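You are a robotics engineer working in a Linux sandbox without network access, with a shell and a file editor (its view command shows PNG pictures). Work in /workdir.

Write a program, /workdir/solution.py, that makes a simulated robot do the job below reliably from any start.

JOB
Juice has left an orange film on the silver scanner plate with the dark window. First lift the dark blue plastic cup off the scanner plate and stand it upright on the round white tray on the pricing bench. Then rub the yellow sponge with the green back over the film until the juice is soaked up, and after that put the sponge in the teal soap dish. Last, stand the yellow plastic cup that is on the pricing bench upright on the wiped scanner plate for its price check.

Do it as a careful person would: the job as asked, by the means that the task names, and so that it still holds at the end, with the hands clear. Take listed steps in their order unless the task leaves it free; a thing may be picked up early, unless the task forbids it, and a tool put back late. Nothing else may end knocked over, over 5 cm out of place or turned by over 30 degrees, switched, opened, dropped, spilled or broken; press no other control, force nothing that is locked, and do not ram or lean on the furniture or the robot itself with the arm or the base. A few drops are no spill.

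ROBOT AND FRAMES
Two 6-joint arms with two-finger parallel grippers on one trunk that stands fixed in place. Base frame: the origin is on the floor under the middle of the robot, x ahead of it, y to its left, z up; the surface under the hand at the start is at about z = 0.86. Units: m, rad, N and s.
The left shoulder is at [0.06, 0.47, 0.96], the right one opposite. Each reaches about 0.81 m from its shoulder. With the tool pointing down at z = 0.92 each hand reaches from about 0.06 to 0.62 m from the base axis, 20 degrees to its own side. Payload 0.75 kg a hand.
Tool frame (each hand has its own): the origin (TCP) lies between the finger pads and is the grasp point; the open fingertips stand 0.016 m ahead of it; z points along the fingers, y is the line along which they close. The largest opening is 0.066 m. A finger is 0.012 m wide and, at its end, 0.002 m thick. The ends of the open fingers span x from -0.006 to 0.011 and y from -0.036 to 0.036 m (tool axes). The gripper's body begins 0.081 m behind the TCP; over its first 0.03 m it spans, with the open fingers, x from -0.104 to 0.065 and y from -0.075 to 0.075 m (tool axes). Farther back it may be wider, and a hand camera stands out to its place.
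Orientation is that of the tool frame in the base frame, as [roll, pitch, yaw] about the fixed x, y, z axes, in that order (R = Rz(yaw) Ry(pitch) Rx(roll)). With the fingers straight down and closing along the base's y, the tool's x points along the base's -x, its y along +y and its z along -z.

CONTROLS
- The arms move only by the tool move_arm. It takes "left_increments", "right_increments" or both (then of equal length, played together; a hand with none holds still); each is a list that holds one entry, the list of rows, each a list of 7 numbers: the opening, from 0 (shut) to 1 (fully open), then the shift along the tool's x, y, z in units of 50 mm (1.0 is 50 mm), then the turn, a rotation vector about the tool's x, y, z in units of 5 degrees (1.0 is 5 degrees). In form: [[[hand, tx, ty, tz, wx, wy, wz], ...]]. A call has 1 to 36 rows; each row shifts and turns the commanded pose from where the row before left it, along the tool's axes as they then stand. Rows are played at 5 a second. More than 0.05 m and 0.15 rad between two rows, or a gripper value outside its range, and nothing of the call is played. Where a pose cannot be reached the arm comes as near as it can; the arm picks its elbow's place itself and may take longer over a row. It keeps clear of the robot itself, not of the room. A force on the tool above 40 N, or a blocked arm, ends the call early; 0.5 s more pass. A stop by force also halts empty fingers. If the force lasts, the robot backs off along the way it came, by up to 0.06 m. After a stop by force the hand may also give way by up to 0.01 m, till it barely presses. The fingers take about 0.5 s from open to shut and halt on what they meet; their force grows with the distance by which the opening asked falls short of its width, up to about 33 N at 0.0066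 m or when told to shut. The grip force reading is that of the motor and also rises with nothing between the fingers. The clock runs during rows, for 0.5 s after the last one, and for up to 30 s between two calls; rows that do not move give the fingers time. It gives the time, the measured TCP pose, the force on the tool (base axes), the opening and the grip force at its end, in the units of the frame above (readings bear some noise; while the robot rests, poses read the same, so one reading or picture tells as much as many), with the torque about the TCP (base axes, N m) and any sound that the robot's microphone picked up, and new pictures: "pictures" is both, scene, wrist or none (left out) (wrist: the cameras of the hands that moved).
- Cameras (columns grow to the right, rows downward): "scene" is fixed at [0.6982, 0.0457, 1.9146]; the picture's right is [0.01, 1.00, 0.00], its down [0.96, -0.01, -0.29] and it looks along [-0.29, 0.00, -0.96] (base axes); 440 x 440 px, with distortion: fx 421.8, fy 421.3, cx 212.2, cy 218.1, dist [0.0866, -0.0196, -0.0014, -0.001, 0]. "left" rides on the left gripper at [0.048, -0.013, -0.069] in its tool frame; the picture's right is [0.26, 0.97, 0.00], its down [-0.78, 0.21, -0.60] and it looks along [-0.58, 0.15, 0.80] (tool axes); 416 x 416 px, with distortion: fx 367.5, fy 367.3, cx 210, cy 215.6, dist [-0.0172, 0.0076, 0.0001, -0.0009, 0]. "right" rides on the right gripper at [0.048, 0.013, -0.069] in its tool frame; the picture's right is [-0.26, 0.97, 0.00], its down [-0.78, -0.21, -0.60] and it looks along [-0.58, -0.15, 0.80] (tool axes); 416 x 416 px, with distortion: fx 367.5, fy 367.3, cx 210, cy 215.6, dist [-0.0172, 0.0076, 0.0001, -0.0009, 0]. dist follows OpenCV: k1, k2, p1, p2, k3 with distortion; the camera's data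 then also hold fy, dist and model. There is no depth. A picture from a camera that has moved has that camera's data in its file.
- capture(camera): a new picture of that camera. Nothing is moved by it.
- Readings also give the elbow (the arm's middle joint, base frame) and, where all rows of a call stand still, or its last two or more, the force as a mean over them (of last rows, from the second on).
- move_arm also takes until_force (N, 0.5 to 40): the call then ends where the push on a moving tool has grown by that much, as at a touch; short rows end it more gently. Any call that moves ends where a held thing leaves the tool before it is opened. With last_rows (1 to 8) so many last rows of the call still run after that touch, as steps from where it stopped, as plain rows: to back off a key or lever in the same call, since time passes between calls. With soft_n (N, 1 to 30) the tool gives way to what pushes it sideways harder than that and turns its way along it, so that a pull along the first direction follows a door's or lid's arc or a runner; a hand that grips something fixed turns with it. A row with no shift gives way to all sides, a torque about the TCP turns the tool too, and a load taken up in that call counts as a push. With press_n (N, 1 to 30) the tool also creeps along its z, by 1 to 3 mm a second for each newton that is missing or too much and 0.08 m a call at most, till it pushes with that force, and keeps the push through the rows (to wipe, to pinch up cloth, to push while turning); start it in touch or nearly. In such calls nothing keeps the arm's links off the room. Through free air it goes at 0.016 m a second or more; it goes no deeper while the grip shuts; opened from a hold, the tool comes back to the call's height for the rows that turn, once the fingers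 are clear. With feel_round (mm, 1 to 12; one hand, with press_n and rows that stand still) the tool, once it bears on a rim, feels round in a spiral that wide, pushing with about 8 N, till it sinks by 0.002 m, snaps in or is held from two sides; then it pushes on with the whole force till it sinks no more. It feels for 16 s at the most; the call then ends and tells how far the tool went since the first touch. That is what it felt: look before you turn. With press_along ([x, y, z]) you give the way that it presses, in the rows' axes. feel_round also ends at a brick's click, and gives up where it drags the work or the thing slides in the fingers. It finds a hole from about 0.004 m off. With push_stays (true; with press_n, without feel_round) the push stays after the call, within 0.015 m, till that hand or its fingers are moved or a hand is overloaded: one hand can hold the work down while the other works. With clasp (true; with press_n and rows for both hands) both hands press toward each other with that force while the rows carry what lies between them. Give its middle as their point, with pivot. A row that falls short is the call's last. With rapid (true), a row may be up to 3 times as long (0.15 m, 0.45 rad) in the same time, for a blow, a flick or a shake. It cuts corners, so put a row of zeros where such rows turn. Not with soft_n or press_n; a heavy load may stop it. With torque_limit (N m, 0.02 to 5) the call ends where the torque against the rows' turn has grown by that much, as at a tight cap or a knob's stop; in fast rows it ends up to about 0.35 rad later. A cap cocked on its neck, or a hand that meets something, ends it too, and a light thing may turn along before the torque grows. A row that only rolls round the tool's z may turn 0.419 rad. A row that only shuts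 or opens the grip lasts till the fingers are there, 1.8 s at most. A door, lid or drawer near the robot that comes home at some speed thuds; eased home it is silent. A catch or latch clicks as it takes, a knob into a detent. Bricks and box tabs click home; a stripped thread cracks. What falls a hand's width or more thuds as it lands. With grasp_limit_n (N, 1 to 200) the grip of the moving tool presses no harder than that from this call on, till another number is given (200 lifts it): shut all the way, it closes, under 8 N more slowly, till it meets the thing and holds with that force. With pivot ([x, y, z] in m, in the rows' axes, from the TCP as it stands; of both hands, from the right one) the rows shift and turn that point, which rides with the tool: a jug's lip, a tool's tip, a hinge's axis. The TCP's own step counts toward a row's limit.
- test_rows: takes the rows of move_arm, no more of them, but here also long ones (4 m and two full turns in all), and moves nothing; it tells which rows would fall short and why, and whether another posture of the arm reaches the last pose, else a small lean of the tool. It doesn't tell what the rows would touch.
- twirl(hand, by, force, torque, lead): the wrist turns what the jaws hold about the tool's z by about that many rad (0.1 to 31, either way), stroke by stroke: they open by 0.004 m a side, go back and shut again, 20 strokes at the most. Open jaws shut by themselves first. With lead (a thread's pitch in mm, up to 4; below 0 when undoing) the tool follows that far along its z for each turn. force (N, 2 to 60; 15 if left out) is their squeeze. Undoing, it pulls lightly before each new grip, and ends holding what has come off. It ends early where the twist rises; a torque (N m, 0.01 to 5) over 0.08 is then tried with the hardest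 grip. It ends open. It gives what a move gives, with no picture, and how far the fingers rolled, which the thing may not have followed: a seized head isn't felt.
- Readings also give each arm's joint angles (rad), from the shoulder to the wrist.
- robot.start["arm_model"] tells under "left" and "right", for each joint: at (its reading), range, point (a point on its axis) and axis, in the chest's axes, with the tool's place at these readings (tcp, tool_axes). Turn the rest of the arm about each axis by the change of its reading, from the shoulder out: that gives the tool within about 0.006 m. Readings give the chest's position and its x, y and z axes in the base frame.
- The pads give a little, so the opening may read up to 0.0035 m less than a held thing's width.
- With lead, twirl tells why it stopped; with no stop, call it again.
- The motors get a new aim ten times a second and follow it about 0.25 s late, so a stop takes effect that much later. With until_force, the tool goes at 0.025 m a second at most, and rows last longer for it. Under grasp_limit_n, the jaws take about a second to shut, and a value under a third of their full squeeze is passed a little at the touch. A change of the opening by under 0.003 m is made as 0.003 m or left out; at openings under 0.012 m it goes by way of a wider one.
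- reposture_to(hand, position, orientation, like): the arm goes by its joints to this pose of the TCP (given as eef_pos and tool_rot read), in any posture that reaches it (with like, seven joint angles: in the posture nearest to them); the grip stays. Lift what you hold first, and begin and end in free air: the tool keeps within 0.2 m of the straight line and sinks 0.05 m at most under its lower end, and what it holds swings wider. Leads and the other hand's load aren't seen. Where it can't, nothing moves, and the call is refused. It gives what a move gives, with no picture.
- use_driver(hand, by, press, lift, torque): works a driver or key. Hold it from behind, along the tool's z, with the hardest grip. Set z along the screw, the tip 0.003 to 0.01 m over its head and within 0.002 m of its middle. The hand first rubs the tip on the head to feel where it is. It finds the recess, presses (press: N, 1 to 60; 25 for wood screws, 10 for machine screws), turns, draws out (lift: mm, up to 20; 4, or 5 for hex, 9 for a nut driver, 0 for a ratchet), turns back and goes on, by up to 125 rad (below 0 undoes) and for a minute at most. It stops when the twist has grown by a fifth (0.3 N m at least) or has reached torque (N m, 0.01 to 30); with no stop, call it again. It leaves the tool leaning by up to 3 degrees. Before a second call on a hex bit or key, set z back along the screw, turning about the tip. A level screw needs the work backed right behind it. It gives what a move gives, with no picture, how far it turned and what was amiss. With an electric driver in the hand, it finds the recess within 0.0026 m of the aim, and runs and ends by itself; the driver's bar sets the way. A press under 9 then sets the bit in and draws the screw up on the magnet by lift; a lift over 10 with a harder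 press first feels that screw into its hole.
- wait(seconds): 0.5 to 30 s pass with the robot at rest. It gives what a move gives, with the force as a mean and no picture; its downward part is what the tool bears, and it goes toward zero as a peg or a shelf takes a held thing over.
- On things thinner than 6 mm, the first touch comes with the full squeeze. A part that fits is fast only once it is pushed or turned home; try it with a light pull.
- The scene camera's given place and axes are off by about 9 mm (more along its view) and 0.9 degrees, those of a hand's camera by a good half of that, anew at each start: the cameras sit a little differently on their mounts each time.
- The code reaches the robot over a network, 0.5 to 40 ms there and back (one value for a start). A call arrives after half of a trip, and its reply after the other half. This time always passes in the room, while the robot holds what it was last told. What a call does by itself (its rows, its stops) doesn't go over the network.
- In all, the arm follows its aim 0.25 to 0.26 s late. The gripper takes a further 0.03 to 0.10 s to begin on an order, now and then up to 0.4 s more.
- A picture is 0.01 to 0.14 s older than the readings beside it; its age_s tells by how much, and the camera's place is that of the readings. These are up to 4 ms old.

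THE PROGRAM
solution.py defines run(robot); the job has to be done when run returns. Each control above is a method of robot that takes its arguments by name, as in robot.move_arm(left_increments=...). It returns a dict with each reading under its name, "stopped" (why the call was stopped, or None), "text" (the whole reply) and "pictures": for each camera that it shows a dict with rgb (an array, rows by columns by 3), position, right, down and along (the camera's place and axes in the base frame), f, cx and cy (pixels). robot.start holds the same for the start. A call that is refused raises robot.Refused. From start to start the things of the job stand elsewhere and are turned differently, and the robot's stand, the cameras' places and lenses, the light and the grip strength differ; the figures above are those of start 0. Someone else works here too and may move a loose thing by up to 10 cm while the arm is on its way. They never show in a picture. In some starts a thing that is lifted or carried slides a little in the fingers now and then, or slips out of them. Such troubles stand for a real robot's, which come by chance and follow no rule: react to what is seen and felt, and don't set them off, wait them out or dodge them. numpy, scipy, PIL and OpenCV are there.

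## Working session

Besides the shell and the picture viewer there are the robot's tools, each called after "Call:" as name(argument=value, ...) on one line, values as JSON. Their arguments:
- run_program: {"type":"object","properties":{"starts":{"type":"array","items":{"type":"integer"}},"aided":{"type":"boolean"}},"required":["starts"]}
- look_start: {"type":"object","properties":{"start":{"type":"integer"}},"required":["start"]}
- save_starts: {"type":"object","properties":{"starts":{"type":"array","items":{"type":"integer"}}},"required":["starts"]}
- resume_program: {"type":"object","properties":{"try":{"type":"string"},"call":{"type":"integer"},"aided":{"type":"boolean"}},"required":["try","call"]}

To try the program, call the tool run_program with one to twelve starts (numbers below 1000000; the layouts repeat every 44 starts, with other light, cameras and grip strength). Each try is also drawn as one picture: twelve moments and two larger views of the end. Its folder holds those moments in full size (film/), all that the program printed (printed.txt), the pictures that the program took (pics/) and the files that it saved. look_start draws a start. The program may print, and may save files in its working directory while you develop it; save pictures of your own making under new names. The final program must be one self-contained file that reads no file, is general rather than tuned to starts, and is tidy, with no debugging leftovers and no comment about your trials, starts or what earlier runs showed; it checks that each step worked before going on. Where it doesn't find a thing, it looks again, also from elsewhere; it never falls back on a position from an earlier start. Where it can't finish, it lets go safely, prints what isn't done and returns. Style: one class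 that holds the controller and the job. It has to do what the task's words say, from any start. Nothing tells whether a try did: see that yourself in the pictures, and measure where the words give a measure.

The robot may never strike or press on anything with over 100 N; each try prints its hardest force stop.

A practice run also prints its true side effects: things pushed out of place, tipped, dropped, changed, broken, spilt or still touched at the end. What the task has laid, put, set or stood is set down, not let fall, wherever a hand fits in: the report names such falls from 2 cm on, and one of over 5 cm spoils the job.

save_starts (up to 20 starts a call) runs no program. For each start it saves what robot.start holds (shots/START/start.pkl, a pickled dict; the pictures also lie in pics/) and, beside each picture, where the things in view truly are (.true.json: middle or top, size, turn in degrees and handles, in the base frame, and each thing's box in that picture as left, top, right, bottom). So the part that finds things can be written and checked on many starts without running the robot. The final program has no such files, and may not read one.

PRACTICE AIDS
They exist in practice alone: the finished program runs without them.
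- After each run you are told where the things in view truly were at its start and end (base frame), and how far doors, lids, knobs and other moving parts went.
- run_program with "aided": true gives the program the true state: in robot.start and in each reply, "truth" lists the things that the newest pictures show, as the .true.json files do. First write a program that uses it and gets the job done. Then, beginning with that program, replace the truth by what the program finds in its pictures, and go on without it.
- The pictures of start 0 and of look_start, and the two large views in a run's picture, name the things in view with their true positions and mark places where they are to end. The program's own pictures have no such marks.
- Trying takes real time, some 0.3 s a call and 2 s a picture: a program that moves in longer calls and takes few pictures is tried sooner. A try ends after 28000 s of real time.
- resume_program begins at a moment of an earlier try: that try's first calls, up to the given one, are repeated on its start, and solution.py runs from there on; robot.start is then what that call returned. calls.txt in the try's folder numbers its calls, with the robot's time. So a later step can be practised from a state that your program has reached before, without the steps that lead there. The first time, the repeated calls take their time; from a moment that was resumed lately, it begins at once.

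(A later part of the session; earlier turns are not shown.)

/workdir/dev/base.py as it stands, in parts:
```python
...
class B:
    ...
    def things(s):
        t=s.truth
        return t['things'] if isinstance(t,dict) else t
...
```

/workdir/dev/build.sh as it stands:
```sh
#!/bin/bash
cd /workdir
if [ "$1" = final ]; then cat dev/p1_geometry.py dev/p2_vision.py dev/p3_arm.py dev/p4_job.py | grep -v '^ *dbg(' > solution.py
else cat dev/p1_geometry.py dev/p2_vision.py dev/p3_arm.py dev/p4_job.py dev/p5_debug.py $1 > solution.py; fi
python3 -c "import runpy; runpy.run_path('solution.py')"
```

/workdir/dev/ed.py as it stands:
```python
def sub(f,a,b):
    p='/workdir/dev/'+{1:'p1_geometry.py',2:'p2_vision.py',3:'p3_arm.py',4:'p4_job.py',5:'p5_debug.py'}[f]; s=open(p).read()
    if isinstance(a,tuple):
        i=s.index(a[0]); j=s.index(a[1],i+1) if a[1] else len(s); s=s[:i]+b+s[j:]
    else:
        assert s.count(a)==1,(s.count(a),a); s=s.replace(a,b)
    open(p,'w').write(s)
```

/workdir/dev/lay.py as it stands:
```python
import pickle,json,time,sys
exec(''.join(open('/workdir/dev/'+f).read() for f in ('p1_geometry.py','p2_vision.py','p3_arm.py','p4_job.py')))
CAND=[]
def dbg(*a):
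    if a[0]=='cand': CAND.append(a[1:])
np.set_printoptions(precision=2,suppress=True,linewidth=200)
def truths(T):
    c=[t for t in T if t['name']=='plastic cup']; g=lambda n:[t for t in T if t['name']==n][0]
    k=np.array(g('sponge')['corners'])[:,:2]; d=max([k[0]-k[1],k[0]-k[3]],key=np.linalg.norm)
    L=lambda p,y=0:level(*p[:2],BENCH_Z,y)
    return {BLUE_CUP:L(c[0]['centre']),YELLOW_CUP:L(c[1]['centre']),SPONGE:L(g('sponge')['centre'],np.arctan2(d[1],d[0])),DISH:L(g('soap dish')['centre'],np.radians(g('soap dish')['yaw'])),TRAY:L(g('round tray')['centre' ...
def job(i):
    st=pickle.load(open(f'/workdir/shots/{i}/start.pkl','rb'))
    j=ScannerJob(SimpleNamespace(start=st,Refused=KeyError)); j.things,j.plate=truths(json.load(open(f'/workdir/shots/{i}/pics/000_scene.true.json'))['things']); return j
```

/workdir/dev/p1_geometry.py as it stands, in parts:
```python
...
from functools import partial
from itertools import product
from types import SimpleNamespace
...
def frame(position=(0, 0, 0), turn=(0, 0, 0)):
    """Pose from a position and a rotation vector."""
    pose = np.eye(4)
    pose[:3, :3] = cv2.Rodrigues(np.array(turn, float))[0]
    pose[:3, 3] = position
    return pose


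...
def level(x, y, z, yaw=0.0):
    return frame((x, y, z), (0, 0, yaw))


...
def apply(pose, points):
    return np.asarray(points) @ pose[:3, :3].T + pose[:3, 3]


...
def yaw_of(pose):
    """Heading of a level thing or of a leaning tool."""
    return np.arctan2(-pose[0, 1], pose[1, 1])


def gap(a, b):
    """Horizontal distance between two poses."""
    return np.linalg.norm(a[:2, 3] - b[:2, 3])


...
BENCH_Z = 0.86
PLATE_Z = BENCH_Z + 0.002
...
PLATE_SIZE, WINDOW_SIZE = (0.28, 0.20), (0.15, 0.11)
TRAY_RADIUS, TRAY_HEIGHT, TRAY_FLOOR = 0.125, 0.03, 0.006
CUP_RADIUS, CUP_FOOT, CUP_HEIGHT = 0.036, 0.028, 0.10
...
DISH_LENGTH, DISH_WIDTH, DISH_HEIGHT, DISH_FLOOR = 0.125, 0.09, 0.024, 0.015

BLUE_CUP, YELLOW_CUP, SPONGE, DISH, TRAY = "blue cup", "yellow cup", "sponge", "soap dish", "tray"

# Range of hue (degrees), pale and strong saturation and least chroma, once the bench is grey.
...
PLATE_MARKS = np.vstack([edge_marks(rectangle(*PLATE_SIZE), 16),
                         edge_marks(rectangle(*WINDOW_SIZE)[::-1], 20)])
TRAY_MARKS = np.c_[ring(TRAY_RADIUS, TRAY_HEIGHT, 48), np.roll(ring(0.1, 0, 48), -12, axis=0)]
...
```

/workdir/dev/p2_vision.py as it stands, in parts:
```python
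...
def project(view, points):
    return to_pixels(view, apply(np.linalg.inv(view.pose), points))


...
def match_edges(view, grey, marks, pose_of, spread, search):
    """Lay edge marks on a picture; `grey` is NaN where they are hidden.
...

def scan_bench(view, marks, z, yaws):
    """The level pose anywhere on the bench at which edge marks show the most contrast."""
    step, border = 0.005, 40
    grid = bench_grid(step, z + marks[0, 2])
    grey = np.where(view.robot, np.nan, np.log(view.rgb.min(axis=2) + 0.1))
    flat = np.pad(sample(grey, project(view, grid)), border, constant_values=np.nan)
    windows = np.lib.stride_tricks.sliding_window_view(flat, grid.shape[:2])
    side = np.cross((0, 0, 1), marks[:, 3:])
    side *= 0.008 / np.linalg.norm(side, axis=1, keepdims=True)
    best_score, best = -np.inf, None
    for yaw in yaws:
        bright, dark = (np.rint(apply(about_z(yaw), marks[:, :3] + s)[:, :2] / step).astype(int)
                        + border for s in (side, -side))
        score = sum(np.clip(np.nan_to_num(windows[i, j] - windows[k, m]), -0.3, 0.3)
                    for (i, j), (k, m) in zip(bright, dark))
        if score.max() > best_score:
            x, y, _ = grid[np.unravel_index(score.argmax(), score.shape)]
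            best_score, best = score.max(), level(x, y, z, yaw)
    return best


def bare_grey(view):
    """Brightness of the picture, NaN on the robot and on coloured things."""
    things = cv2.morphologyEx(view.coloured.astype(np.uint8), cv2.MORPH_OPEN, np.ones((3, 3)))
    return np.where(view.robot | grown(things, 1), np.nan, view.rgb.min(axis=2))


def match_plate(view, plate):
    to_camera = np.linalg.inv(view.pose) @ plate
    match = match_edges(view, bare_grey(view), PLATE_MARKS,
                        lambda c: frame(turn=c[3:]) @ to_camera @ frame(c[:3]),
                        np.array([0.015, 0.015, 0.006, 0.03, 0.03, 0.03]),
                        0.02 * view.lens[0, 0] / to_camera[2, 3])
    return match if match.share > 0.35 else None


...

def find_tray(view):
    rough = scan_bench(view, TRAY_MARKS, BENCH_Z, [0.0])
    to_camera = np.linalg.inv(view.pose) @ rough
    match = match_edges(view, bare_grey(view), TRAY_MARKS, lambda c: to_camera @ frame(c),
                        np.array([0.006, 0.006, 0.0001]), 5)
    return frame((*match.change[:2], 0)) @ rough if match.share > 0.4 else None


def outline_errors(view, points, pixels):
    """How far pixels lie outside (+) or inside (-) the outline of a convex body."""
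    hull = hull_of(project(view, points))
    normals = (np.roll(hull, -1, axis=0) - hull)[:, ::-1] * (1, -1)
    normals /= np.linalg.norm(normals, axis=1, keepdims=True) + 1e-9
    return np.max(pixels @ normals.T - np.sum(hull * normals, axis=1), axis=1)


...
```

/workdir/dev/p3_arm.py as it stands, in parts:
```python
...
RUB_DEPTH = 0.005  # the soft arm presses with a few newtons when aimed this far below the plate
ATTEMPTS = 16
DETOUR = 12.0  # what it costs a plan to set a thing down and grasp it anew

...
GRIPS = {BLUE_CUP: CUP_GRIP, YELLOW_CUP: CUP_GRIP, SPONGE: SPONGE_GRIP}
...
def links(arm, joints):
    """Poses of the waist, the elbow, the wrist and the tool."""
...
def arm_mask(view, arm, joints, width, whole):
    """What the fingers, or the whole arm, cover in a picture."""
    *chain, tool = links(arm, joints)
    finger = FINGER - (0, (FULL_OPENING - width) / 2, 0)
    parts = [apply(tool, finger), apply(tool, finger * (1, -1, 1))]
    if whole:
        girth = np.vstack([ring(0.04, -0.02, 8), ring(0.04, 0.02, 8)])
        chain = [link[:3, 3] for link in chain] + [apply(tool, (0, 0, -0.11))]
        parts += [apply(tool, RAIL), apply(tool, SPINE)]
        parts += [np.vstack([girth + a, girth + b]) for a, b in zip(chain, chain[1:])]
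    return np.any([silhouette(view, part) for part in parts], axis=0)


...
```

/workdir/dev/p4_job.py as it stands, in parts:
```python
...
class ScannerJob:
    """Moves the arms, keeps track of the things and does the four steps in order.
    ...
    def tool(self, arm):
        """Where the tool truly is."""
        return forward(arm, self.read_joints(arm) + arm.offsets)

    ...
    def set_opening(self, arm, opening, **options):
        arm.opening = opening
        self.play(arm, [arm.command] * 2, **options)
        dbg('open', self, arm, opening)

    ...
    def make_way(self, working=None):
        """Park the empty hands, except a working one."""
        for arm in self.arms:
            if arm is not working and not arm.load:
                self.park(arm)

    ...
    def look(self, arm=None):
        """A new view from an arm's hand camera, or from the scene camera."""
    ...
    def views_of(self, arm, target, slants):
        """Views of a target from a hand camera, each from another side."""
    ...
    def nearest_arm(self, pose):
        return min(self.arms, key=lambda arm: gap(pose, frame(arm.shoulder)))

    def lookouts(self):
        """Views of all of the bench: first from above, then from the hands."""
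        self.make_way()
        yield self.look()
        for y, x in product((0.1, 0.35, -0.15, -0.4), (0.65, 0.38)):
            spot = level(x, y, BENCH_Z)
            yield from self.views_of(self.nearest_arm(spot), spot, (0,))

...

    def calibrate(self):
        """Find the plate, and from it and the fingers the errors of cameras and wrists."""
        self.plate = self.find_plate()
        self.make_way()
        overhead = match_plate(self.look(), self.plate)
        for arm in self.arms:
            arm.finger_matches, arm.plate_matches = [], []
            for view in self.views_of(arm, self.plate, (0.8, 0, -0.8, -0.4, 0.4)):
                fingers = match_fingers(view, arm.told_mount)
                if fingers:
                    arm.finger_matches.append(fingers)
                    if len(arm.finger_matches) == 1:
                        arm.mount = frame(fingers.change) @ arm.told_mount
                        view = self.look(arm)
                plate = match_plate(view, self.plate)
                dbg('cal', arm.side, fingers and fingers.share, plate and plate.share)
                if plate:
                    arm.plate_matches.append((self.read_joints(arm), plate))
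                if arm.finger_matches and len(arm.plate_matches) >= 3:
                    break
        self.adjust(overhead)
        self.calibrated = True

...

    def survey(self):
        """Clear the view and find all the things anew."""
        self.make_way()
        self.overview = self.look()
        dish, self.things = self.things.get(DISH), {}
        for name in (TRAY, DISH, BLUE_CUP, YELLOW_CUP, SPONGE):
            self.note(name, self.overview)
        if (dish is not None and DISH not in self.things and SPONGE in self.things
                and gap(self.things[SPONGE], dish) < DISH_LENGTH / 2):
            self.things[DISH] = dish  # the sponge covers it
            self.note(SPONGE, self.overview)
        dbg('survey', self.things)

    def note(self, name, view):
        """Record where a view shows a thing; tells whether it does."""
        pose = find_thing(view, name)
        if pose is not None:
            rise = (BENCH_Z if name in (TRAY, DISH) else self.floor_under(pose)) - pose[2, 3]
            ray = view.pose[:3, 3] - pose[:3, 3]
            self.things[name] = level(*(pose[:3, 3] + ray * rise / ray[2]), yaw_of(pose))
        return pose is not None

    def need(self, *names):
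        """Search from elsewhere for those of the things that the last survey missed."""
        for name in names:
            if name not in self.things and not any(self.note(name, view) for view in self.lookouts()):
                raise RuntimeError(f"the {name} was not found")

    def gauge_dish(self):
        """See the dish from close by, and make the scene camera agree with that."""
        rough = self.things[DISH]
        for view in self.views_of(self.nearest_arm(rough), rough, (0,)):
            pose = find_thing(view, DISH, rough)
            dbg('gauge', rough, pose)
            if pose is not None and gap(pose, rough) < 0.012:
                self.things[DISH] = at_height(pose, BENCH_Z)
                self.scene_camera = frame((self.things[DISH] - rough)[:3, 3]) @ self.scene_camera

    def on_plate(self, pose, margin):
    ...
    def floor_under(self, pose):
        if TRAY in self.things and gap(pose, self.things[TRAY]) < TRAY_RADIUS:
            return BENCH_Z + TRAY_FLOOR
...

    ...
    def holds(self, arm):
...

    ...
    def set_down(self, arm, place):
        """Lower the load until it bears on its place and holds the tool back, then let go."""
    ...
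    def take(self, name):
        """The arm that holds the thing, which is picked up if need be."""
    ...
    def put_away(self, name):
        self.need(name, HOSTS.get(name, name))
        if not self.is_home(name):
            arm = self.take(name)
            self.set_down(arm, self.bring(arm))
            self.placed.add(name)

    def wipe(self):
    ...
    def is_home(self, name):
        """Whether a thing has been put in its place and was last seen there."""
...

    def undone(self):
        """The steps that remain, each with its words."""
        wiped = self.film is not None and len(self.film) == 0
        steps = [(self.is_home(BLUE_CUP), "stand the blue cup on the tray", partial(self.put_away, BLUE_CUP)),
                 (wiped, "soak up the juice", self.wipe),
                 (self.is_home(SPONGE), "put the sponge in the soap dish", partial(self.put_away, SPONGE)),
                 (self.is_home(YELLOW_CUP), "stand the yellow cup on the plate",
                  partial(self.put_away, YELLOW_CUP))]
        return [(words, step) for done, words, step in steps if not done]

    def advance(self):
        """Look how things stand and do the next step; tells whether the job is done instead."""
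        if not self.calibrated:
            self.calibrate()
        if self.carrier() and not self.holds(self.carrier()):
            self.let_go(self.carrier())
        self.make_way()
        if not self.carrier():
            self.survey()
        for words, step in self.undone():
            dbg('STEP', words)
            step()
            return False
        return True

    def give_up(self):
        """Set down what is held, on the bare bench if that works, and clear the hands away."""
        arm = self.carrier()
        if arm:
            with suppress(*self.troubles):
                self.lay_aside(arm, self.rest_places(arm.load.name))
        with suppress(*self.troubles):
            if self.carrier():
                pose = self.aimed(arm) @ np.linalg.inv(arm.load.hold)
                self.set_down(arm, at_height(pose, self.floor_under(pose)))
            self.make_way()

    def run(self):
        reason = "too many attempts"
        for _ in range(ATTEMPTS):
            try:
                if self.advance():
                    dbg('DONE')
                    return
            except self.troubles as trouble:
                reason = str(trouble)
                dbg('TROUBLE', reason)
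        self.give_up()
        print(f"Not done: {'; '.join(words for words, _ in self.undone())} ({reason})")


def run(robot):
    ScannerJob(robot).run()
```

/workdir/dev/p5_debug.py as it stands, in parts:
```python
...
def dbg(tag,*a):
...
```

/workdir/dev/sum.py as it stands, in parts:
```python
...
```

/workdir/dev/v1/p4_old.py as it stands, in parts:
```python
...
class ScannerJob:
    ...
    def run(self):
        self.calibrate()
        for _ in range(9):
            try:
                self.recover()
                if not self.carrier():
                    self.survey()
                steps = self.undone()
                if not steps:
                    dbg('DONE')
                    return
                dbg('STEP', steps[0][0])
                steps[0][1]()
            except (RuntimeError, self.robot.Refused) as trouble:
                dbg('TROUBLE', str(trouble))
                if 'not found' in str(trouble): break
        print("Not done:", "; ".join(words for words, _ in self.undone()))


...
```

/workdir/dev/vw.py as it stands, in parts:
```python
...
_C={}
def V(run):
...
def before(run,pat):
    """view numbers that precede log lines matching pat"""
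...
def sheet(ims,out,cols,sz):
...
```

```bash
cd /workdir && python3 dev/sum.py 023; python3 dev/spw.py 023 | tr -d '\n' | sed 's/\([0-9]*\)   juice/\n\1/g'; echo
```

```text
13 | film[111 767] ; film[0 0 0] ; 118:the yellow cup is no longer where it was ; DONE
15 | film[572 787] ; film[0 0 0] ; DONE
16 | film[544 763] ; film[0 0 0] ; DONE
17 | film[477 756] ; film[0 0 0] ; DONE
18 | film[631 769] ; film[0 0 0] ; DONE
21 | film[603 768] ; film[0 0 0] ; 125:the yellow cup is no longer where it was ; DONE
22 | film[700 898] ; film[0 0 0] ; DONE
25 | film[593 784] ; film[0 0 0] ; DONE
27 | film[610 765] ; film[0 0 0] ; 124:the yellow cup is no longer where it was ; DONE
29 | film[430 780] ; film[0 0 0] ; DONE
30 | film[361 788] ; film[0 0 0] ; DONE
32 | film[221 773] ; film[0 0 0] ; DONE

13 l20 G28 w28(9,0,3 y1) w28(8,-1,3 y1) w26(8,-1,3 y2) w26(8,0,2 y1) => off(1,2) z891/
91215 l20 G27 w27(-5,1,2 y3) w27(-4,4,1 y2) w27(-4,4,1 y2) w27(-6,2,2 y2) => off(0,0) z890/
90816 l20 G27 w27(-2,4,3 y-1) w27(-2,6,3 y-1) w27(-2,7,2 y-2) w27(-4,5,2 y-2) => off(-1,-2) z891/
91217 l20 G26 w24(0,4,5 y2) w24(-2,7,3 y2) w23(-2,9,2 y2) w23(-3,5,3 y1) => off(0,0) z891/
90718 l20 G24 w24(-4,0,-1 y1) w24(-4,0,-2 y2) w23(-4,0,-2 y1) w23(-3,1,-2 y2) => off(-1,0) z890/
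91121 l15 G28 w27(2,2,0 y2) w27(3,3,-1 y2) w27(3,3,0 y1) w27(1,3,-1 y1) => off(-1,0) z891/
91122 l25 G27 w27(3,3,5 y-1) w27(3,3,4 y-2) w27(3,4,4 y-3) w27(2,3,5 y-2) => off(0,2) z890/
91125 l15 G29 w27(5,-1,-1 y-2) w27(6,-5,-2 y-2) w27(5,-5,-2 y-3) w27(9,-3,-3 y-3) => off(-2,1) z891/
91227 l30 G27 w27(-2,-4,-2 y0) w26(-3,-6,-2 y0) w26(-3,-6,-3 y0) w26(-1,-3,-4 y0) => off(1,2) z891/
91229 l15 G27 w23(-1,-3,1 y-2) w23(-2,-4,2 y-1) w23(-3,-5,1 y-4) w23(-2,-4,1 y-2) => off(1,-2) z890/
91230 l20 G27 w27(-4,1,2 y1) w27(-3,0,1 y1) w27(-3,-1,2 y1) w27(-1,1,2 y1) => off(0,0) z890/907 dish(-2,-1)
32 l30 G27 w27(-2,-1,7 y-1) w27(-2,1,6 y-1) w27(-3,2,5 y-1) w27(-3,0,6 y-1) => off(2,-1) z891/912
```

```bash
cd /workdir && mkdir -p dev/v2 && cp dev/p[1-5]_*.py dev/v2/ && python3 - <<'E'
exec(open('dev/ed.py').read())
sub(4,('    def lookouts(self):','    def calibrate('),'''    def lookouts(self, likely=()):
        """Views from the hand cameras: of the likely places first, then of all of the bench."""
        spots = [level(x, y, BENCH_Z) for y, x in product((0.1, 0.35, -0.15, -0.4), (0.65, 0.38))]
        for spot in [*likely, *spots]:
            yield from self.views_of(self.nearest_arm(spot), spot, (0,))

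    def find_plate(self):
        self.make_way()
        for view in chain([self.look()], self.lookouts()):
            plate = scan_bench(view, PLATE_MARKS[::3], PLATE_Z, np.radians(np.arange(-90, 90, 5)))
            if match_plate(view, plate):
                return plate
        raise RuntimeError("the scanner plate was not found")

''')
sub(4,('    def survey(self):','    def gauge_dish('),'''    def survey(self):
        """Find all the things anew: from above, and those missed there with the hand cameras."""
        self.make_way()
        self.overview = self.look()
        last, self.things = self.things, {}
        missing = self.note_missing(self.overview, last)
        if missing:
            for view in self.lookouts(last[name] for name in missing if name in last):
                if not self.note_missing(view, last):
                    break
            self.make_way()
        dbg('survey', self.things)

    def note_missing(self, view, last):
        """Seek the things that are still missing in a view; gives those that it does not show."""
        for name in NAMES:
            if name not in self.things:
                self.note(name, view)
        if (DISH in last and DISH not in self.things and SPONGE in self.things
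                and gap(self.things[SPONGE], last[DISH]) < DISH_LENGTH / 2):
            self.things[DISH] = last[DISH]  # the sponge covers it
            self.note(SPONGE, view)
        return [name for name in NAMES if name not in self.things]

    def note(self, name, view):
        """Record where a view shows a thing, if it does."""
        pose = find_thing(view, name)
        if pose is not None:
            rise = (BENCH_Z if name in (TRAY, DISH) else self.floor_under(pose)) - pose[2, 3]
            ray = view.pose[:3, 3] - pose[:3, 3]
            self.things[name] = level(*(pose[:3, 3] + ray * rise / ray[2]), yaw_of(pose))

    def need(self, *names):
        for name in names:
            if name not in self.things:
                raise RuntimeError(f"the {name} was not found")

''')
sub(1,"from itertools import product","from itertools import chain, product")
sub(1,'''BLUE_CUP, YELLOW_CUP, SPONGE, DISH, TRAY = "blue cup", "yellow cup", "sponge", "soap dish", "tray"
''','''NAMES = ("tray", "soap dish", "blue cup", "yellow cup", "sponge")
TRAY, DISH, BLUE_CUP, YELLOW_CUP, SPONGE = NAMES
''')
sub(3,"    *chain, tool = links(arm, joints)","    *hinges, tool = links(arm, joints)")
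sub(3,"        chain = [link[:3, 3] for link in chain] + [apply(tool, (0, 0, -0.11))]","        ends = [hinge[:3, 3] for hinge in hinges] + [apply(tool, (0, 0, -0.11))]")
sub(3,"zip(chain, chain[1:])","zip(ends, ends[1:])")
sub(4,'''        if not self.is_home(name):
            arm = self.take(name)
            self.set_down(arm, self.bring(arm))
            self.placed.add(name)
''','''        arm = self.take(name)
        self.set_down(arm, self.bring(arm))
        self.placed.add(name)
''')
sub(4,('        for words, step in self.undone():','    def give_up'),'''        steps = self.undone()
        if steps:
            dbg('STEP', next(iter(steps)))
            next(iter(steps.values()))()
        return not steps

''')
sub(4,"        return [(words, step) for done, words, step in steps if not done]","        return {words: step for done, words, step in steps if not done}")
sub(4,('    def run(self):','def run(robot)'),'''    def run(self):
        reasons = ["too many attempts"]
        for _ in range(ATTEMPTS):
            try:
                if self.advance():
                    dbg('DONE')
                    return
            except self.troubles as trouble:
                reasons.append(str(trouble))
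                dbg('TROUBLE', reasons[-1])
                if reasons.count(reasons[-1]) > REPEATS:
                    break
        self.give_up()
        print(f"Not done: {'; '.join(self.undone())} ({reasons[-1]})")


''')
sub(3,"ATTEMPTS = 16\n","ATTEMPTS = 20\nREPEATS = 4  # how often the same trouble is worth another attempt\n")
E
cat > dev/x9.py <<'E'

_run0=ScannerJob.run; _find0=find_thing
def _exp(self):
    global find_thing, match_plate
    t=[t for t in _S['truth'] if t['name']=='round tray'][0]; key=round(t['centre'][1]*1e3)
    if key==-119:   # 13: the scene camera finds no cups and no sponge
        find_thing=lambda v,n,last=None: None if v.value.shape[0]==440 and n in GRIPS else _find0(v,n,last)
    if key==-144:   # 15: the scene camera finds no tray, dish or plate; first calibration fails
        find_thing=lambda v,n,last=None: None if v.value.shape[0]==440 and n not in GRIPS else _find0(v,n,last)
        m0=match_plate; match_plate=lambda v,p: None if v.value.shape[0]==440 else m0(v,p)
        a0=self.adjust; n=[0]
        def adj(o):
            n[0]+=1
            if n[0]==1: self.arms[1].plate_matches=[]
            a0(o)
        self.adjust=adj
    if key==-97:    # 16: the blue cup can never be brought
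        def bring(arm): raise RuntimeError('test: cannot bring')
        self.bring=bring
    if key in(-157,-130,-115):   # 17, 18, 21: each load is lost once on its way
        f0=self.follow; lost=set(); share={-157:0.35,-130:0.7,-115:0.98}[key]
        def follow(arm,poses):
            if arm.load and self.holds(arm) and len(poses)>12 and arm.load.name not in lost and (arm.load.name!=SPONGE or key==-157 or (len(self.film)==0)):
                lost.add(arm.load.name); k=min(int(len(poses)*share),len(poses)-1); f0(arm,poses[:k])
                dbg('NOTE','drop %s z%.0f'%(arm.load.name,1e3*((self.tool(arm)@np.linalg.inv(arm.load.hold))[2,3]-BENCH_Z)))
                self.set_opening(arm,0.3 if arm.load.name!=SPONGE else 0.9); f0(arm,poses[k:]); self.set_opening(arm,0.0)
            else: f0(arm,poses)
        self.follow=follow
    _run0(self)
ScannerJob.run=_exp
E
dev/build.sh dev/x9.py
```

```text
(no output)
```

Call:
run_program(starts=[13,15,16,17,18,21], aided=true)

```text
start 13: the program ran to its end; ended at 484 s after 193 calls; force stops 0; side effects: none; picture: runs/024_start13/film.png
truly, at the start (base frame, m): plastic cup middle [0.56, 0.09, 0.912], turned -90.0 degrees; round tray middle [0.393, -0.119, 0.876], turned -172.0 degrees; sponge middle [0.276, 0.153, 0.876]; soap dish middle [0.38, 0.433, 0.872], turned -122.0 degrees; plastic cup middle [0.542, 0.356, 0.91], turned -171.0 degrees; scanner plate top [0.66, 0.15, 0.862], turned -90.0 degrees; promotion sticker middle [0.538, -0.415, 0.861], turned -94.0 degrees; backing card middle [0.54, -0.38, 0.86], turned -94.0 degrees; promotion sticker middle [0.542, -0.345, 0.861], turned -94.0 degrees; tea towel middle [0.593, -0.7, 0.863], its own corners [[0.473, -0.863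, 0.861], [0.478, -0.861, 0.863], [0.477, -0.854, 0.864], [0.478, -0.85, 0.866]], 27% lying open; delivery docket middle [0.7, -0.38, 0.86], turned -86.0 degrees
truly, at the end (base frame, m): plastic cup middle [0.391, -0.11, 0.913], turned -74.0 degrees; round tray middle [0.393, -0.119, 0.876], turned -172.0 degrees; sponge middle [0.38, 0.435, 0.891]; soap dish middle [0.38, 0.433, 0.872], turned -122.0 degrees; plastic cup middle [0.649, 0.151, 0.912], turned -164.0 degrees; scanner plate top [0.66, 0.15, 0.862], turned -90.0 degrees; tea towel middle [0.593, -0.7, 0.863], its own corners [[0.473, -0.863, 0.861], [0.478, -0.861, 0.863], [0.477, -0.854, 0.864], [0.478, -0.85, 0.866]], 27% lying open
truly, parts that move: barcode scanner trigger turns from 0 (shut) to 12 (open) degrees: -0 at the start, -0 to -0 on the way, -0 at the end; price checker switch turns from -12 (shut) to 12 (open) degrees: 12 at the start, 12 to 12 on the way, 12 at the end; print key slides from 0 (shut) to 3 (open) mm: -0 at the start, -0 to -0 on the way, -0 at the end; printer lid turns from 0 (shut) to 95 (open) degrees: -0 at the start, -0 to -0 on the way, -0 at the end; clear key slides from 0 (shut) to 3 (open) mm: -0 at the start, -0 to -0 on the way, -0 at the end; left stock cupboard door turns from 0 (shut) to 108 (open) degrees: 0 at the start, 0 to 0 on the way, 0 at the end

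start 15: the program ran to its end; ended at 381 s after 148 calls; force stops 0; side effects: none; picture: runs/024_start15/film.png
truly, at the start (base frame, m): plastic cup middle [0.55, 0.082, 0.912], turned 170.0 degrees; round tray middle [0.396, -0.144, 0.876], turned 93.0 degrees; sponge middle [0.431, 0.236, 0.876]; soap dish middle [0.362, 0.423, 0.872], turned 25.0 degrees; plastic cup middle [0.562, 0.442, 0.91], turned -118.0 degrees; scanner plate top [0.66, 0.15, 0.862], turned -90.0 degrees; promotion sticker middle [0.542, -0.345, 0.861], turned -94.0 degrees
truly, at the end (base frame, m): plastic cup middle [0.55, 0.082, 0.912], turned 170.0 degrees; round tray middle [0.396, -0.144, 0.876], turned 93.0 degrees; sponge middle [0.431, 0.236, 0.876]; soap dish middle [0.362, 0.423, 0.872], turned 25.0 degrees; plastic cup middle [0.562, 0.442, 0.91], turned -118.0 degrees; scanner plate top [0.66, 0.15, 0.862], turned -90.0 degrees; tea towel middle [0.593, -0.7, 0.863], its own corners [[0.473, -0.863, 0.861], [0.478, -0.861, 0.863], [0.477, -0.855, 0.864], [0.477, -0.85, 0.866]], 27% lying open
truly, parts that move: print key slides from 0 (shut) to 3 (open) mm: -0 at the start, -0 to -0 on the way, -0 at the end; printer lid turns from 0 (shut) to 95 (open) degrees: -0 at the start, -0 to -0 on the way, -0 at the end
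Not done: stand the blue cup on the tray; soak up the juice; put the sponge in the soap dish; stand the yellow cup on the plate (the scanner plate was not found)

start 16: the program ran to its end; ended at 145 s after 64 calls; force stops 0; side effects: none; picture: runs/024_start16/film.png
truly, at the start (base frame, m): plastic cup middle [0.56, 0.09, 0.912], turned -90.0 degrees; round tray middle [0.459, -0.097, 0.876], turned -176.0 degrees; sponge middle [0.311, 0.157, 0.876]; soap dish middle [0.471, 0.413, 0.872], turned -92.0 degrees; plastic cup middle [0.666, 0.349, 0.91], turned 24.0 degrees; scanner plate top [0.66, 0.15, 0.862], turned -90.0 degrees; promotion sticker middle [0.538, -0.415, 0.861], turned -94.0 degrees; backing card middle [0.54, -0.38, 0.86], turned -94.0 degrees; promotion sticker middle [0.542, -0.345, 0.861], turned -94.0 degrees; tea towel middle [0.593, -0.7, 0.863], its own corners [[0.473, -0.863, 0.861], [0.478, -0.861, 0.863], [0.477, -0.854, 0.864], [0.478, -0.85, 0.866]], 27% lying open; delivery docket middle [0.7, -0.38, 0.86], turned -86.0 degrees
truly, at the end (base frame, m): plastic cup middle [0.468, 0.155, 0.91], turned -85.0 degrees; round tray middle [0.459, -0.097, 0.876], turned -176.0 degrees; sponge middle [0.311, 0.157, 0.876]; soap dish middle [0.471, 0.413, 0.872], turned -92.0 degrees; plastic cup middle [0.666, 0.349, 0.91], turned 24.0 degrees; scanner plate top [0.66, 0.15, 0.862], turned -90.0 degrees; tea towel middle [0.593, -0.7, 0.863], its own corners [[0.473, -0.863, 0.861], [0.478, -0.861, 0.863], [0.477, -0.854, 0.864], [0.478, -0.85, 0.866]], 27% lying open
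truly, parts that move: barcode scanner trigger turns from 0 (shut) to 12 (open) degrees: -0 at the start, -0 to -0 on the way, -0 at the end; price checker switch turns from -12 (shut) to 12 (open) degrees: 12 at the start, 12 to 12 on the way, 12 at the end; clear key slides from 0 (shut) to 3 (open) mm: -0 at the start, -0 to -0 on the way, -0 at the end; print key slides from 0 (shut) to 3 (open) mm: -0 at the start, -0 to -0 on the way, -0 at the end; printer lid turns from 0 (shut) to 95 (open) degrees: -0 at the start, -0 to -0 on the way, -0 at the end
Not done: stand the blue cup on the tray; soak up the juice; put the sponge in the soap dish; stand the yellow cup on the plate (test: cannot bring)

start 17: the program ran to its end; ended at 459 s after 215 calls; force stops 0; side effects: none; picture: runs/024_start17/film.png
truly, at the start (base frame, m): plastic cup middle [0.56, 0.09, 0.912], turned -90.0 degrees; round tray middle [0.344, -0.157, 0.876], turned 92.0 degrees; sponge middle [0.32, 0.029, 0.876]; soap dish middle [0.354, 0.277, 0.872], turned 12.0 degrees; plastic cup middle [0.568, 0.44, 0.91], turned -109.0 degrees; scanner plate top [0.66, 0.15, 0.862], turned -90.0 degrees; tea towel middle [0.593, -0.7, 0.863], its own corners [[0.473, -0.863, 0.861], [0.478, -0.861, 0.863], [0.477, -0.855, 0.864], [0.477, -0.85, 0.866]], 27% lying open; promotion sticker middle [0.537, -0.415, 0.861], turned -94.0 degrees; backing card middle [0.54, -0.38, 0.86], turned -94.0 degrees; promotion sticker middle [0.542, -0.345, 0.861], turned -94.0 degrees
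truly, at the end (base frame, m): plastic cup middle [0.369, -0.137, 0.913], turned -19.0 degrees; round tray middle [0.344, -0.157, 0.876], turned 92.0 degrees; sponge middle [0.356, 0.278, 0.891]; soap dish middle [0.354, 0.277, 0.872], turned 12.0 degrees; plastic cup middle [0.654, 0.151, 0.912], turned -131.0 degrees; scanner plate top [0.66, 0.15, 0.862], turned -90.0 degrees; tea towel middle [0.593, -0.7, 0.863], its own corners [[0.473, -0.863, 0.861], [0.478, -0.861, 0.863], [0.477, -0.855, 0.864], [0.477, -0.85, 0.866]], 27% lying open
truly, parts that move: barcode scanner trigger turns from 0 (shut) to 12 (open) degrees: -0 at the start, -0 to -0 on the way, -0 at the end; price checker switch turns from -12 (shut) to 12 (open) degrees: 12 at the start, 12 to 12 on the way, 12 at the end; print key slides from 0 (shut) to 3 (open) mm: -0 at the start, -0 to -0 on the way, -0 at the end; printer lid turns from 0 (shut) to 95 (open) degrees: -0 at the start, -0 to -0 on the way, -0 at the end; clear key slides from 0 (shut) to 3 (open) mm: -0 at the start, -0 to -0 on the way, -0 at the end

start 18: the program ran to its end; ended at 473 s after 226 calls; force stops 0; side effects: cup was dropped, not set down; plastic cup was let fall 5 cm into its place; picture: runs/024_start18/film.png
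truly, at the start (base frame, m): plastic cup middle [0.571, 0.083, 0.912], turned -5.0 degrees; round tray middle [0.348, -0.13, 0.876], turned -15.0 degrees; sponge middle [0.394, 0.104, 0.876]; soap dish middle [0.4, 0.467, 0.872], turned 38.0 degrees; plastic cup middle [0.657, 0.368, 0.91], turned -178.0 degrees; scanner plate top [0.66, 0.15, 0.862], turned -90.0 degrees; promotion sticker middle [0.538, -0.415, 0.861], turned -94.0 degrees; backing card middle [0.54, -0.38, 0.86], turned -94.0 degrees; promotion sticker middle [0.542, -0.345, 0.861], turned -94.0 degrees; tea towel middle [0.593, -0.7, 0.863], its own corners [[0.473, -0.863, 0.861], [0.478, -0.861, 0.863], [0.477, -0.854, 0.864], [0.478, -0.85, 0.866]], 27% lying open; delivery docket middle [0.7, -0.38, 0.86], turned -86.0 degrees
truly, at the end (base frame, m): plastic cup middle [0.357, -0.124, 0.913], turned -2.0 degrees; round tray middle [0.348, -0.13, 0.876], turned -15.0 degrees; sponge middle [0.399, 0.468, 0.889]; soap dish middle [0.4, 0.467, 0.872], turned 39.0 degrees; plastic cup middle [0.675, 0.145, 0.912], turned 170.0 degrees; scanner plate top [0.66, 0.15, 0.862], turned -90.0 degrees; tea towel middle [0.593, -0.7, 0.863], its own corners [[0.473, -0.863, 0.861], [0.478, -0.861, 0.863], [0.477, -0.854, 0.864], [0.478, -0.85, 0.866]], 27% lying open
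truly, parts that move: barcode scanner trigger turns from 0 (shut) to 12 (open) degrees: -0 at the start, -0 to -0 on the way, -0 at the end; price checker switch turns from -12 (shut) to 12 (open) degrees: 12 at the start, 12 to 12 on the way, 12 at the end; print key slides from 0 (shut) to 3 (open) mm: -0 at the start, -0 to -0 on the way, -0 at the end; printer lid turns from 0 (shut) to 95 (open) degrees: -0 at the start, -0 to -0 on the way, -0 at the end; clear key slides from 0 (shut) to 3 (open) mm: -0 at the start, -0 to -0 on the way, -0 at the end

start 21: the program ran to its end; ended at 563 s after 242 calls; force stops 0; side effects: none; picture: runs/024_start21/film.png
truly, at the start (base frame, m): plastic cup middle [0.56, 0.09, 0.912], turned -90.0 degrees; round tray middle [0.393, -0.115, 0.876], turned 76.0 degrees; sponge middle [0.307, 0.215, 0.876]; soap dish middle [0.473, 0.342, 0.872], turned -85.0 degrees; plastic cup middle [0.655, 0.327, 0.91], turned 98.0 degrees; scanner plate top [0.66, 0.15, 0.862], turned -90.0 degrees; promotion sticker middle [0.542, -0.345, 0.861], turned -94.0 degrees
truly, at the end (base frame, m): plastic cup middle [0.395, -0.114, 0.913], turned -132.0 degrees; round tray middle [0.393, -0.115, 0.876], turned 76.0 degrees; sponge middle [0.472, 0.343, 0.889]; soap dish middle [0.473, 0.342, 0.872], turned -85.0 degrees; plastic cup middle [0.666, 0.142, 0.912], turned 86.0 degrees; scanner plate top [0.66, 0.15, 0.862], turned -90.0 degrees; tea towel middle [0.593, -0.7, 0.863], its own corners [[0.473, -0.863, 0.861], [0.478, -0.861, 0.863], [0.477, -0.854, 0.864], [0.478, -0.85, 0.866]], 27% lying open
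truly, parts that move: barcode scanner trigger turns from 0 (shut) to 12 (open) degrees: -0 at the start, -0 to -0 on the way, -0 at the end; price checker switch turns from -12 (shut) to 12 (open) degrees: 12 at the start, 12 to 12 on the way, 12 at the end; print key slides from 0 (shut) to 3 (open) mm: -0 at the start, -0 to -0 on the way, -0 at the end; printer lid turns from 0 (shut) to 95 (open) degrees: -0 at the start, -0 to -0 on the way, -0 at the end; clear key slides from 0 (shut) to 3 (open) mm: -0 at the start, -0 to -0 on the way, -0 at the end
```

```bash
cd /workdir && python3 dev/sum.py 024
```

```text
13 | film[111 774] ; film[0 0 0] ; DONE
15 | 31:the scanner plate was not found ; 60:the scanner plate was not found ; 89:the scanner plate was not found ; 118:the scanner plate was not found ; 147:the scanner plate was not found
16 | 47:test: cannot bring ; 47:test: cannot bring ; 47:test: cannot bring ; 47:test: cannot bring ; 47:test: cannot bring
17 | 50:drop blue cup z39 ; 55:the blue cup is not in the hand ; film[478 782] ; 109:drop sponge z31 ; 113:the sponge is not in the hand ; film[0 0 0] ; 174:drop yellow cup z36 ; 178:the yellow cup is not in the hand ; DONE
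18 | 50:drop blue cup z63 ; 54:the blue cup is not in the hand ; film[639 783] ; film[0 0 0] ; 128:drop sponge z77 ; 132:the sponge is not in the hand ; 144:the sponge is no longer where it was ; 184:drop yellow cup z35 ; 188:the yellow cup is not in the hand ; DONE
21 | 49:drop blue cup z48 ; film[603 777] ; film[0 0 0] ; 105:drop sponge z63 ; 109:the sponge is not in the hand ; 152:drop yellow cup z36 ; 156:the yellow cup is not in the hand ; 167:the yellow cup is no longer where it was ; 204:the tray was not found ; 210:the yellow cup is no longer where it was ; DONE
```

```bash
cd /workdir && grep -n "view #\|TROUBLE" runs/024_start21/log.txt | awk -F'[: ]' '$2>=165 && $2<=212' | cut -c1-110; cat > /tmp/t2.py <<'E'
exec(open('/workdir/dev/vw.py').read())
ims=[]
r='024_start15'
for i in (1,2,3,5):
    v=view(r,i); p=scan_bench(view=v,marks=PLATE_MARKS[::3],z=PLATE_Z,yaws=np.radians(np.arange(-90,90,5))); print(i,v.d['cam'],p[:2,3],np.degrees(yaw_of(p)),bool(match_plate(v,p)))
    im=v.d['pic']['rgb'].copy()
    for x,y in project(v,apply(p,PLATE_MARKS[:,:3])): cv2.circle(im,(int(x),int(y)),2,(255,0,0),-1)
    ims.append((i,im))
r='024_start21'; e=before(r,'tray was not found')[0]
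for i in (e-8,e-6,e-2,e+1):
    v=view(r,i); p=scan_bench(v,TRAY_MARKS,BENCH_Z,[0.0]); tc=np.linalg.inv(v.pose)@p
    m=match_edges(v,bare_grey(v),TRAY_MARKS,lambda c:tc@frame(c),np.array([.006,.006,.0001]),5); print(i,v.d['cam'],p[:2,3],m.share)
    im=v.d['pic']['rgb'].copy()
    for x,y in project(v,apply(p,TRAY_MARKS[:,:3])): cv2.circle(im,(int(x),int(y)),1,(255,0,0),-1)
    ims.append((i,im))
sheet(ims,'/tmp/a19.png',4,300)
E
python3 /tmp/t2.py
```

```text
223:167 388s view #54 left pl(702 188 912 t0)
225:167 388s TROUBLE the yellow cup is no longer where it was
227:170 398s view #55 scene 
233:174 411s view #56 right 
236:180 434s view #57 left 
238:183 438s view #58 left 
240:186 445s view #59 left 
242:189 450s view #60 left 
245:194 468s view #61 right 
247:197 473s view #62 right 
249:200 479s view #63 right 
251:203 484s view #64 right 
255:204 490s TROUBLE the tray was not found
256:205 490s view #65 scene 
265:208 501s view #66 left 
268:210 503s view #67 left 
270:210 503s TROUBLE the yellow cup is no longer where it was
1 left [0.63 0.07] -35.0 False
2 left [0.43 0.07] -90.0 False
3 left [0.6  0.36] -10.0 False
5 right [ 0.81 -0.15] -90.0 False
56 right [ 0.39 -0.11] 0.2916666666666667
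58 left [ 0.39 -0.1 ] 0.22916666666666666
62 right [ 0.39 -0.11] 0.1875
65 scene [ 0.39 -0.12] 0.4375
```

View /tmp/a19.png

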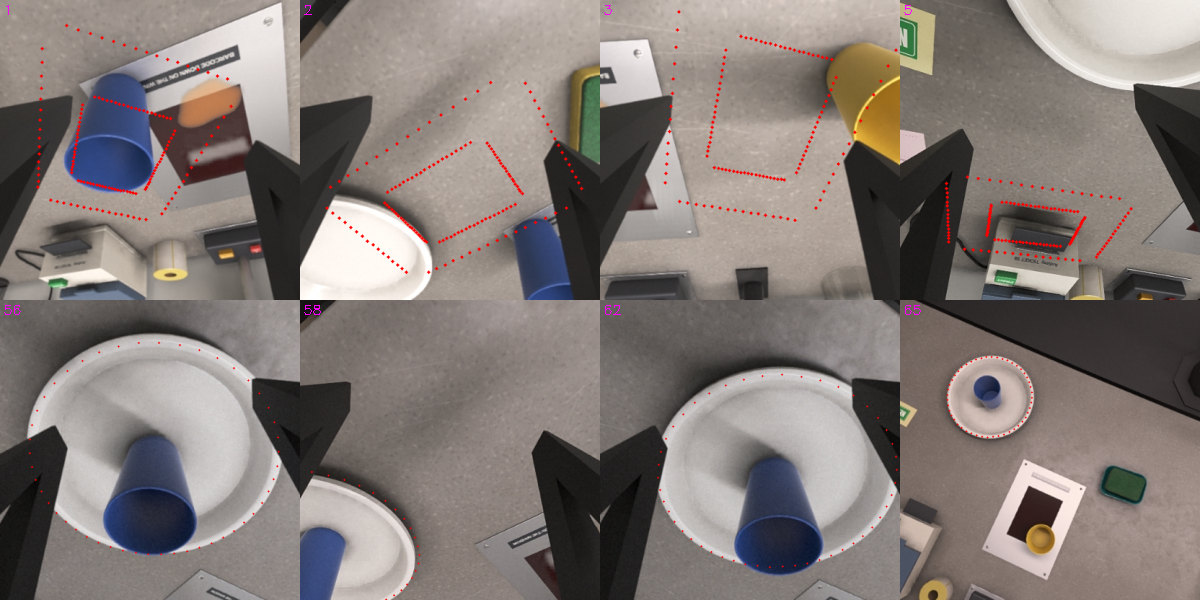

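```bash
cd /workdir && cat > /tmp/t3.py <<'E'
exec(open('/workdir/dev/vw.py').read())
import os,collections
from multiprocessing import Pool
sz=collections.Counter()
for f in glob.glob('/workdir/shots/*/pics/000_scene.true.json'):
    for t in json.load(open(f))['things']:
        if t['name'] in('round tray','soap dish','plastic cup','scanner plate'): sz[t['name'],tuple(t['size'])]+=1
print(sz)
def one(r):
    o=[]
    for i in before(r,' survey ')[:4:3]:
        if V(r)[i]['cam']!='scene': continue
        v=view(r,i); p=scan_bench(v,TRAY_MARKS,BENCH_Z,[0.0]); tc=np.linalg.inv(v.pose)@p
        m=[match_edges(v,bare_grey(v),TRAY_MARKS,lambda c:tc@frame(c),np.array([.006,.006,s]),5) for s in (.0001,.02)]
        o.append((r,i,m[0].share,m[1].share,m[1].change[2]*1e3))
    _C.clear(); return o
runs=[os.path.basename(d) for k in ('011','013','018','023','024') for d in glob.glob(f'/workdir/runs/{k}_*')]
with Pool(4) as P: R=sum(P.map(one,runs),[])
A=np.array([x[2:] for x in R]); print(len(A),np.percentile(A,[0,5,25,50,95,100],axis=0).T); print(sorted(R,key=lambda x:x[2])[:5])
E
python3 /tmp/t3.py; cat runs/0{11,13,18,20,22,23,24}_*/log.txt | python3 -c "
import sys,re,collections,numpy as np
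D=collections.defaultdict(list);cam=None;L=sys.stdin.read().split('\n')
for k,l in enumerate(L):
    m=re.search(r'view #\d+ (\w+)',l)
    if m: cam='scene' if m[1]=='scene' else 'hand'; sv=any(' survey ' in x for x in L[k+1:k+7])
    m=re.search(r'find ([a-z ]+) \[(.*?)\]',l)
    if m and (cam=='hand' and 'None' not in l or cam=='scene' and sv): D[m[1],cam].append(max([float(x) for x in m[2].split()] or [0]))
for k,v in sorted(D.items()): print(k,len(v),sorted(v)[:7],np.percentile(v,[10,50]))
"
```

```text
Counter({('plastic cup', (0.074, 0.072, 0.1)): 80, ('round tray', (0.254, 0.254, 0.032)): 40, ('soap dish', (0.125, 0.09, 0.024)): 40, ('scanner plate', (0.2, 0.28)): 40})
80 [[ 0.42  0.44  0.46  0.52  0.71  1.  ]
 [ 0.98  1.    1.    1.    1.    1.  ]
 [14.51 17.13 20.27 22.47 29.6  33.83]]
[('011_start28', 11, np.float64(0.4166666666666667), np.float64(1.0), np.float64(29.17848598428072)), ('011_start24', 11, np.float64(0.4166666666666667), np.float64(1.0), np.float64(28.42937673717239)), ('011_start24', 45, np.float64(0.4166666666666667), np.float64(1.0), np.float64(28.555310570707626)), ('023_start21', 12, np.float64(0.4166666666666667), np.float64(1.0), np.float64(28.170048943408034)), ('013_start28', 12, np.float64(0.4375), np.float64(1.0), np.float64(29.217693923886845))]
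('blue cup', 'hand') 122 [0.82, 0.83, 0.91, 0.91, 0.92, 0.93, 0.93] [0.94 0.99]
('blue cup', 'scene') 315 [0.75, 0.76, 0.76, 0.76, 0.78, 0.78, 0.78] [0.81 0.9 ]
('soap dish', 'hand') 61 [0.62, 0.8, 0.88, 0.88, 0.9, 0.91, 0.91] [0.91 0.97]
('soap dish', 'scene') 315 [0, 0, 0, 0, 0, 0, 0] [0.696 0.93 ]
('sponge', 'hand') 295 [0.46, 0.46, 0.47, 0.47, 0.47, 0.47, 0.47] [0.94 0.99]
('sponge', 'scene') 328 [0.22, 0.51, 0.54, 0.56, 0.57, 0.57, 0.57] [0.84 0.9 ]
('yellow cup', 'hand') 92 [0.27, 0.67, 0.86, 0.86, 0.87, 0.88, 0.88] [0.9  0.99]
('yellow cup', 'scene') 315 [0.69, 0.85, 0.86, 0.87, 0.87, 0.87, 0.87] [0.92 0.95]
```

```bash
cd /workdir && python3 - <<'E'
exec(open('dev/ed.py').read())
if '0.125, 0.03, 0.006' in open('dev/p1_geometry.py').read():
    sub(1,"TRAY_FLOOR = 0.125, 0.03, 0.006","TRAY_FLOOR = 0.127, 0.03, 0.006")
    sub(2,('def find_tray(','def outline_errors'),'''def find_tray(view):
    rough = scan_bench(view, TRAY_MARKS, BENCH_Z, [0.0])
    to_camera = np.linalg.inv(view.pose) @ rough
    match = match_edges(view, bare_grey(view), TRAY_MARKS, lambda c: to_camera @ frame(c),
                        np.array([0.006, 0.006, 0.002]), 0.012 * view.lens[0, 0] / to_camera[2, 3])
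    return rough @ frame(match.change) if match.share > 0.55 else None


''')
    s=open('dev/p2_vision.py').read(); i=s.index('def bare_grey('); j=s.index('def match_plate('); g=s[i:j]
    sub(2,g,''); sub(2,'def scan_bench(',g+'def scan_bench(')
    sub(2,"    grey = np.where(view.robot, np.nan, np.log(view.rgb.min(axis=2) + 0.1))\n","    grey = np.log(bare_grey(view) + 0.1)\n")
E
cat > /tmp/t4.py <<'E'
exec(open('/workdir/dev/vw.py').read())
import os
from multiprocessing import Pool
def one(r):
    o=[]; W=V(r); P=W[-1]['plate']
    for i in [0]+before(r,' cal ')[1::3]:
        v=view(r,i); p=scan_bench(v,PLATE_MARKS[::3],PLATE_Z,np.radians(np.arange(-90,90,5))); m=match_plate(v,p)
        o.append(('plate',i==0,gap(p,P)*1e3,m.share if m else 0))
    for i in before(r,' survey ')[:4:3]+before(r,' release ')[:1]+before(r,' gauge ')[:1]:
        v=view(r,i); p=find_tray(v); t=[t for w in W[:i+1] for t in w['truth'] if t['name']=='round tray'][-1]
        o.append(('tray',v.d['cam']=='scene',-1 if p is None else gap(p,frame(t['centre']))*1e3,0))
    _C.clear(); return o
runs=[os.path.basename(d) for k in ('011','013','018','023') for d in glob.glob(f'/workdir/runs/{k}_*')]
with Pool(4) as P: R=sum(P.map(one,runs),[])
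for sc in (True,False):
    A=np.array([x[2:] for x in R if x[0]=='plate' and x[1]==sc]); ok=A[:,1]>0
    print('plate',sc,len(A),'accepted',ok.sum(),'err',np.sort(A[ok,0])[-4:],'share',np.sort(A[ok,1])[:4],'rejected err',A[~ok,0])
    A=np.array([x[2] for x in R if x[0]=='tray' and x[1]==sc]); print('tray',sc,len(A),'found',(A>=0).sum(),np.sort(A)[-4:])
r='024_start21'; print([(i,(p:=find_tray(view(r,i))) is not None and p[:3,3]) for i in range(55,66)])
r='024_start15'
for i in range(1,9):
    v=view(r,i); p=scan_bench(v,PLATE_MARKS[::3],PLATE_Z,np.radians(np.arange(-90,90,5))); print(i,p[:2,3],bool(match_plate(v,p)),end=' | ')
E
python3 /tmp/t4.py; echo; grep -c 'find sponge \[0.4[0-9] ' runs/0{11,13,18,20,22,23,24}_*/log.txt | grep -v ':0'
```

```text
plate True 38 accepted 38 err [23.   27.82 29.13 38.35] share [0.76 0.81 0.81 0.81] rejected err []
tray True 73 found 73 [10.35 10.53 10.85 10.97]
plate False 106 accepted 84 err [53.58 53.97 56.77 69.77] share [0.36 0.36 0.37 0.37] rejected err [ 30.1  405.41  17.76 398.29  31.27 393.81 100.3   49.58  24.33  91.1  482.24 415.57 486.85 420.19  46.51  19.89  68.88  53.79 495.59 102.05 180.53 157.96]
tray False 63 found 0 [-1 -1 -1 -1]
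[(55, array([ 0.39, -0.12,  0.87])), (56, array([ 0.39, -0.12,  0.86])), (57, False), (58, False), (59, False), (60, False), (61, False), (62, False), (63, False), (64, False), (65, array([ 0.39, -0.12,  0.87]))]
1 [0.65 0.18] True | 2 [0.44 0.07] False | 3 [0.61 0.31] False | 4 [0.61 0.2 ] True | 5 [ 0.81 -0.15] False | 6 [ 0.35 -0.17] False | 7 [ 0.6  -0.41] False | 8 [ 0.43 -0.38] False | 
runs/013_start50/log.txt:2
runs/013_start63/log.txt:10
runs/023_start27/log.txt:1
```

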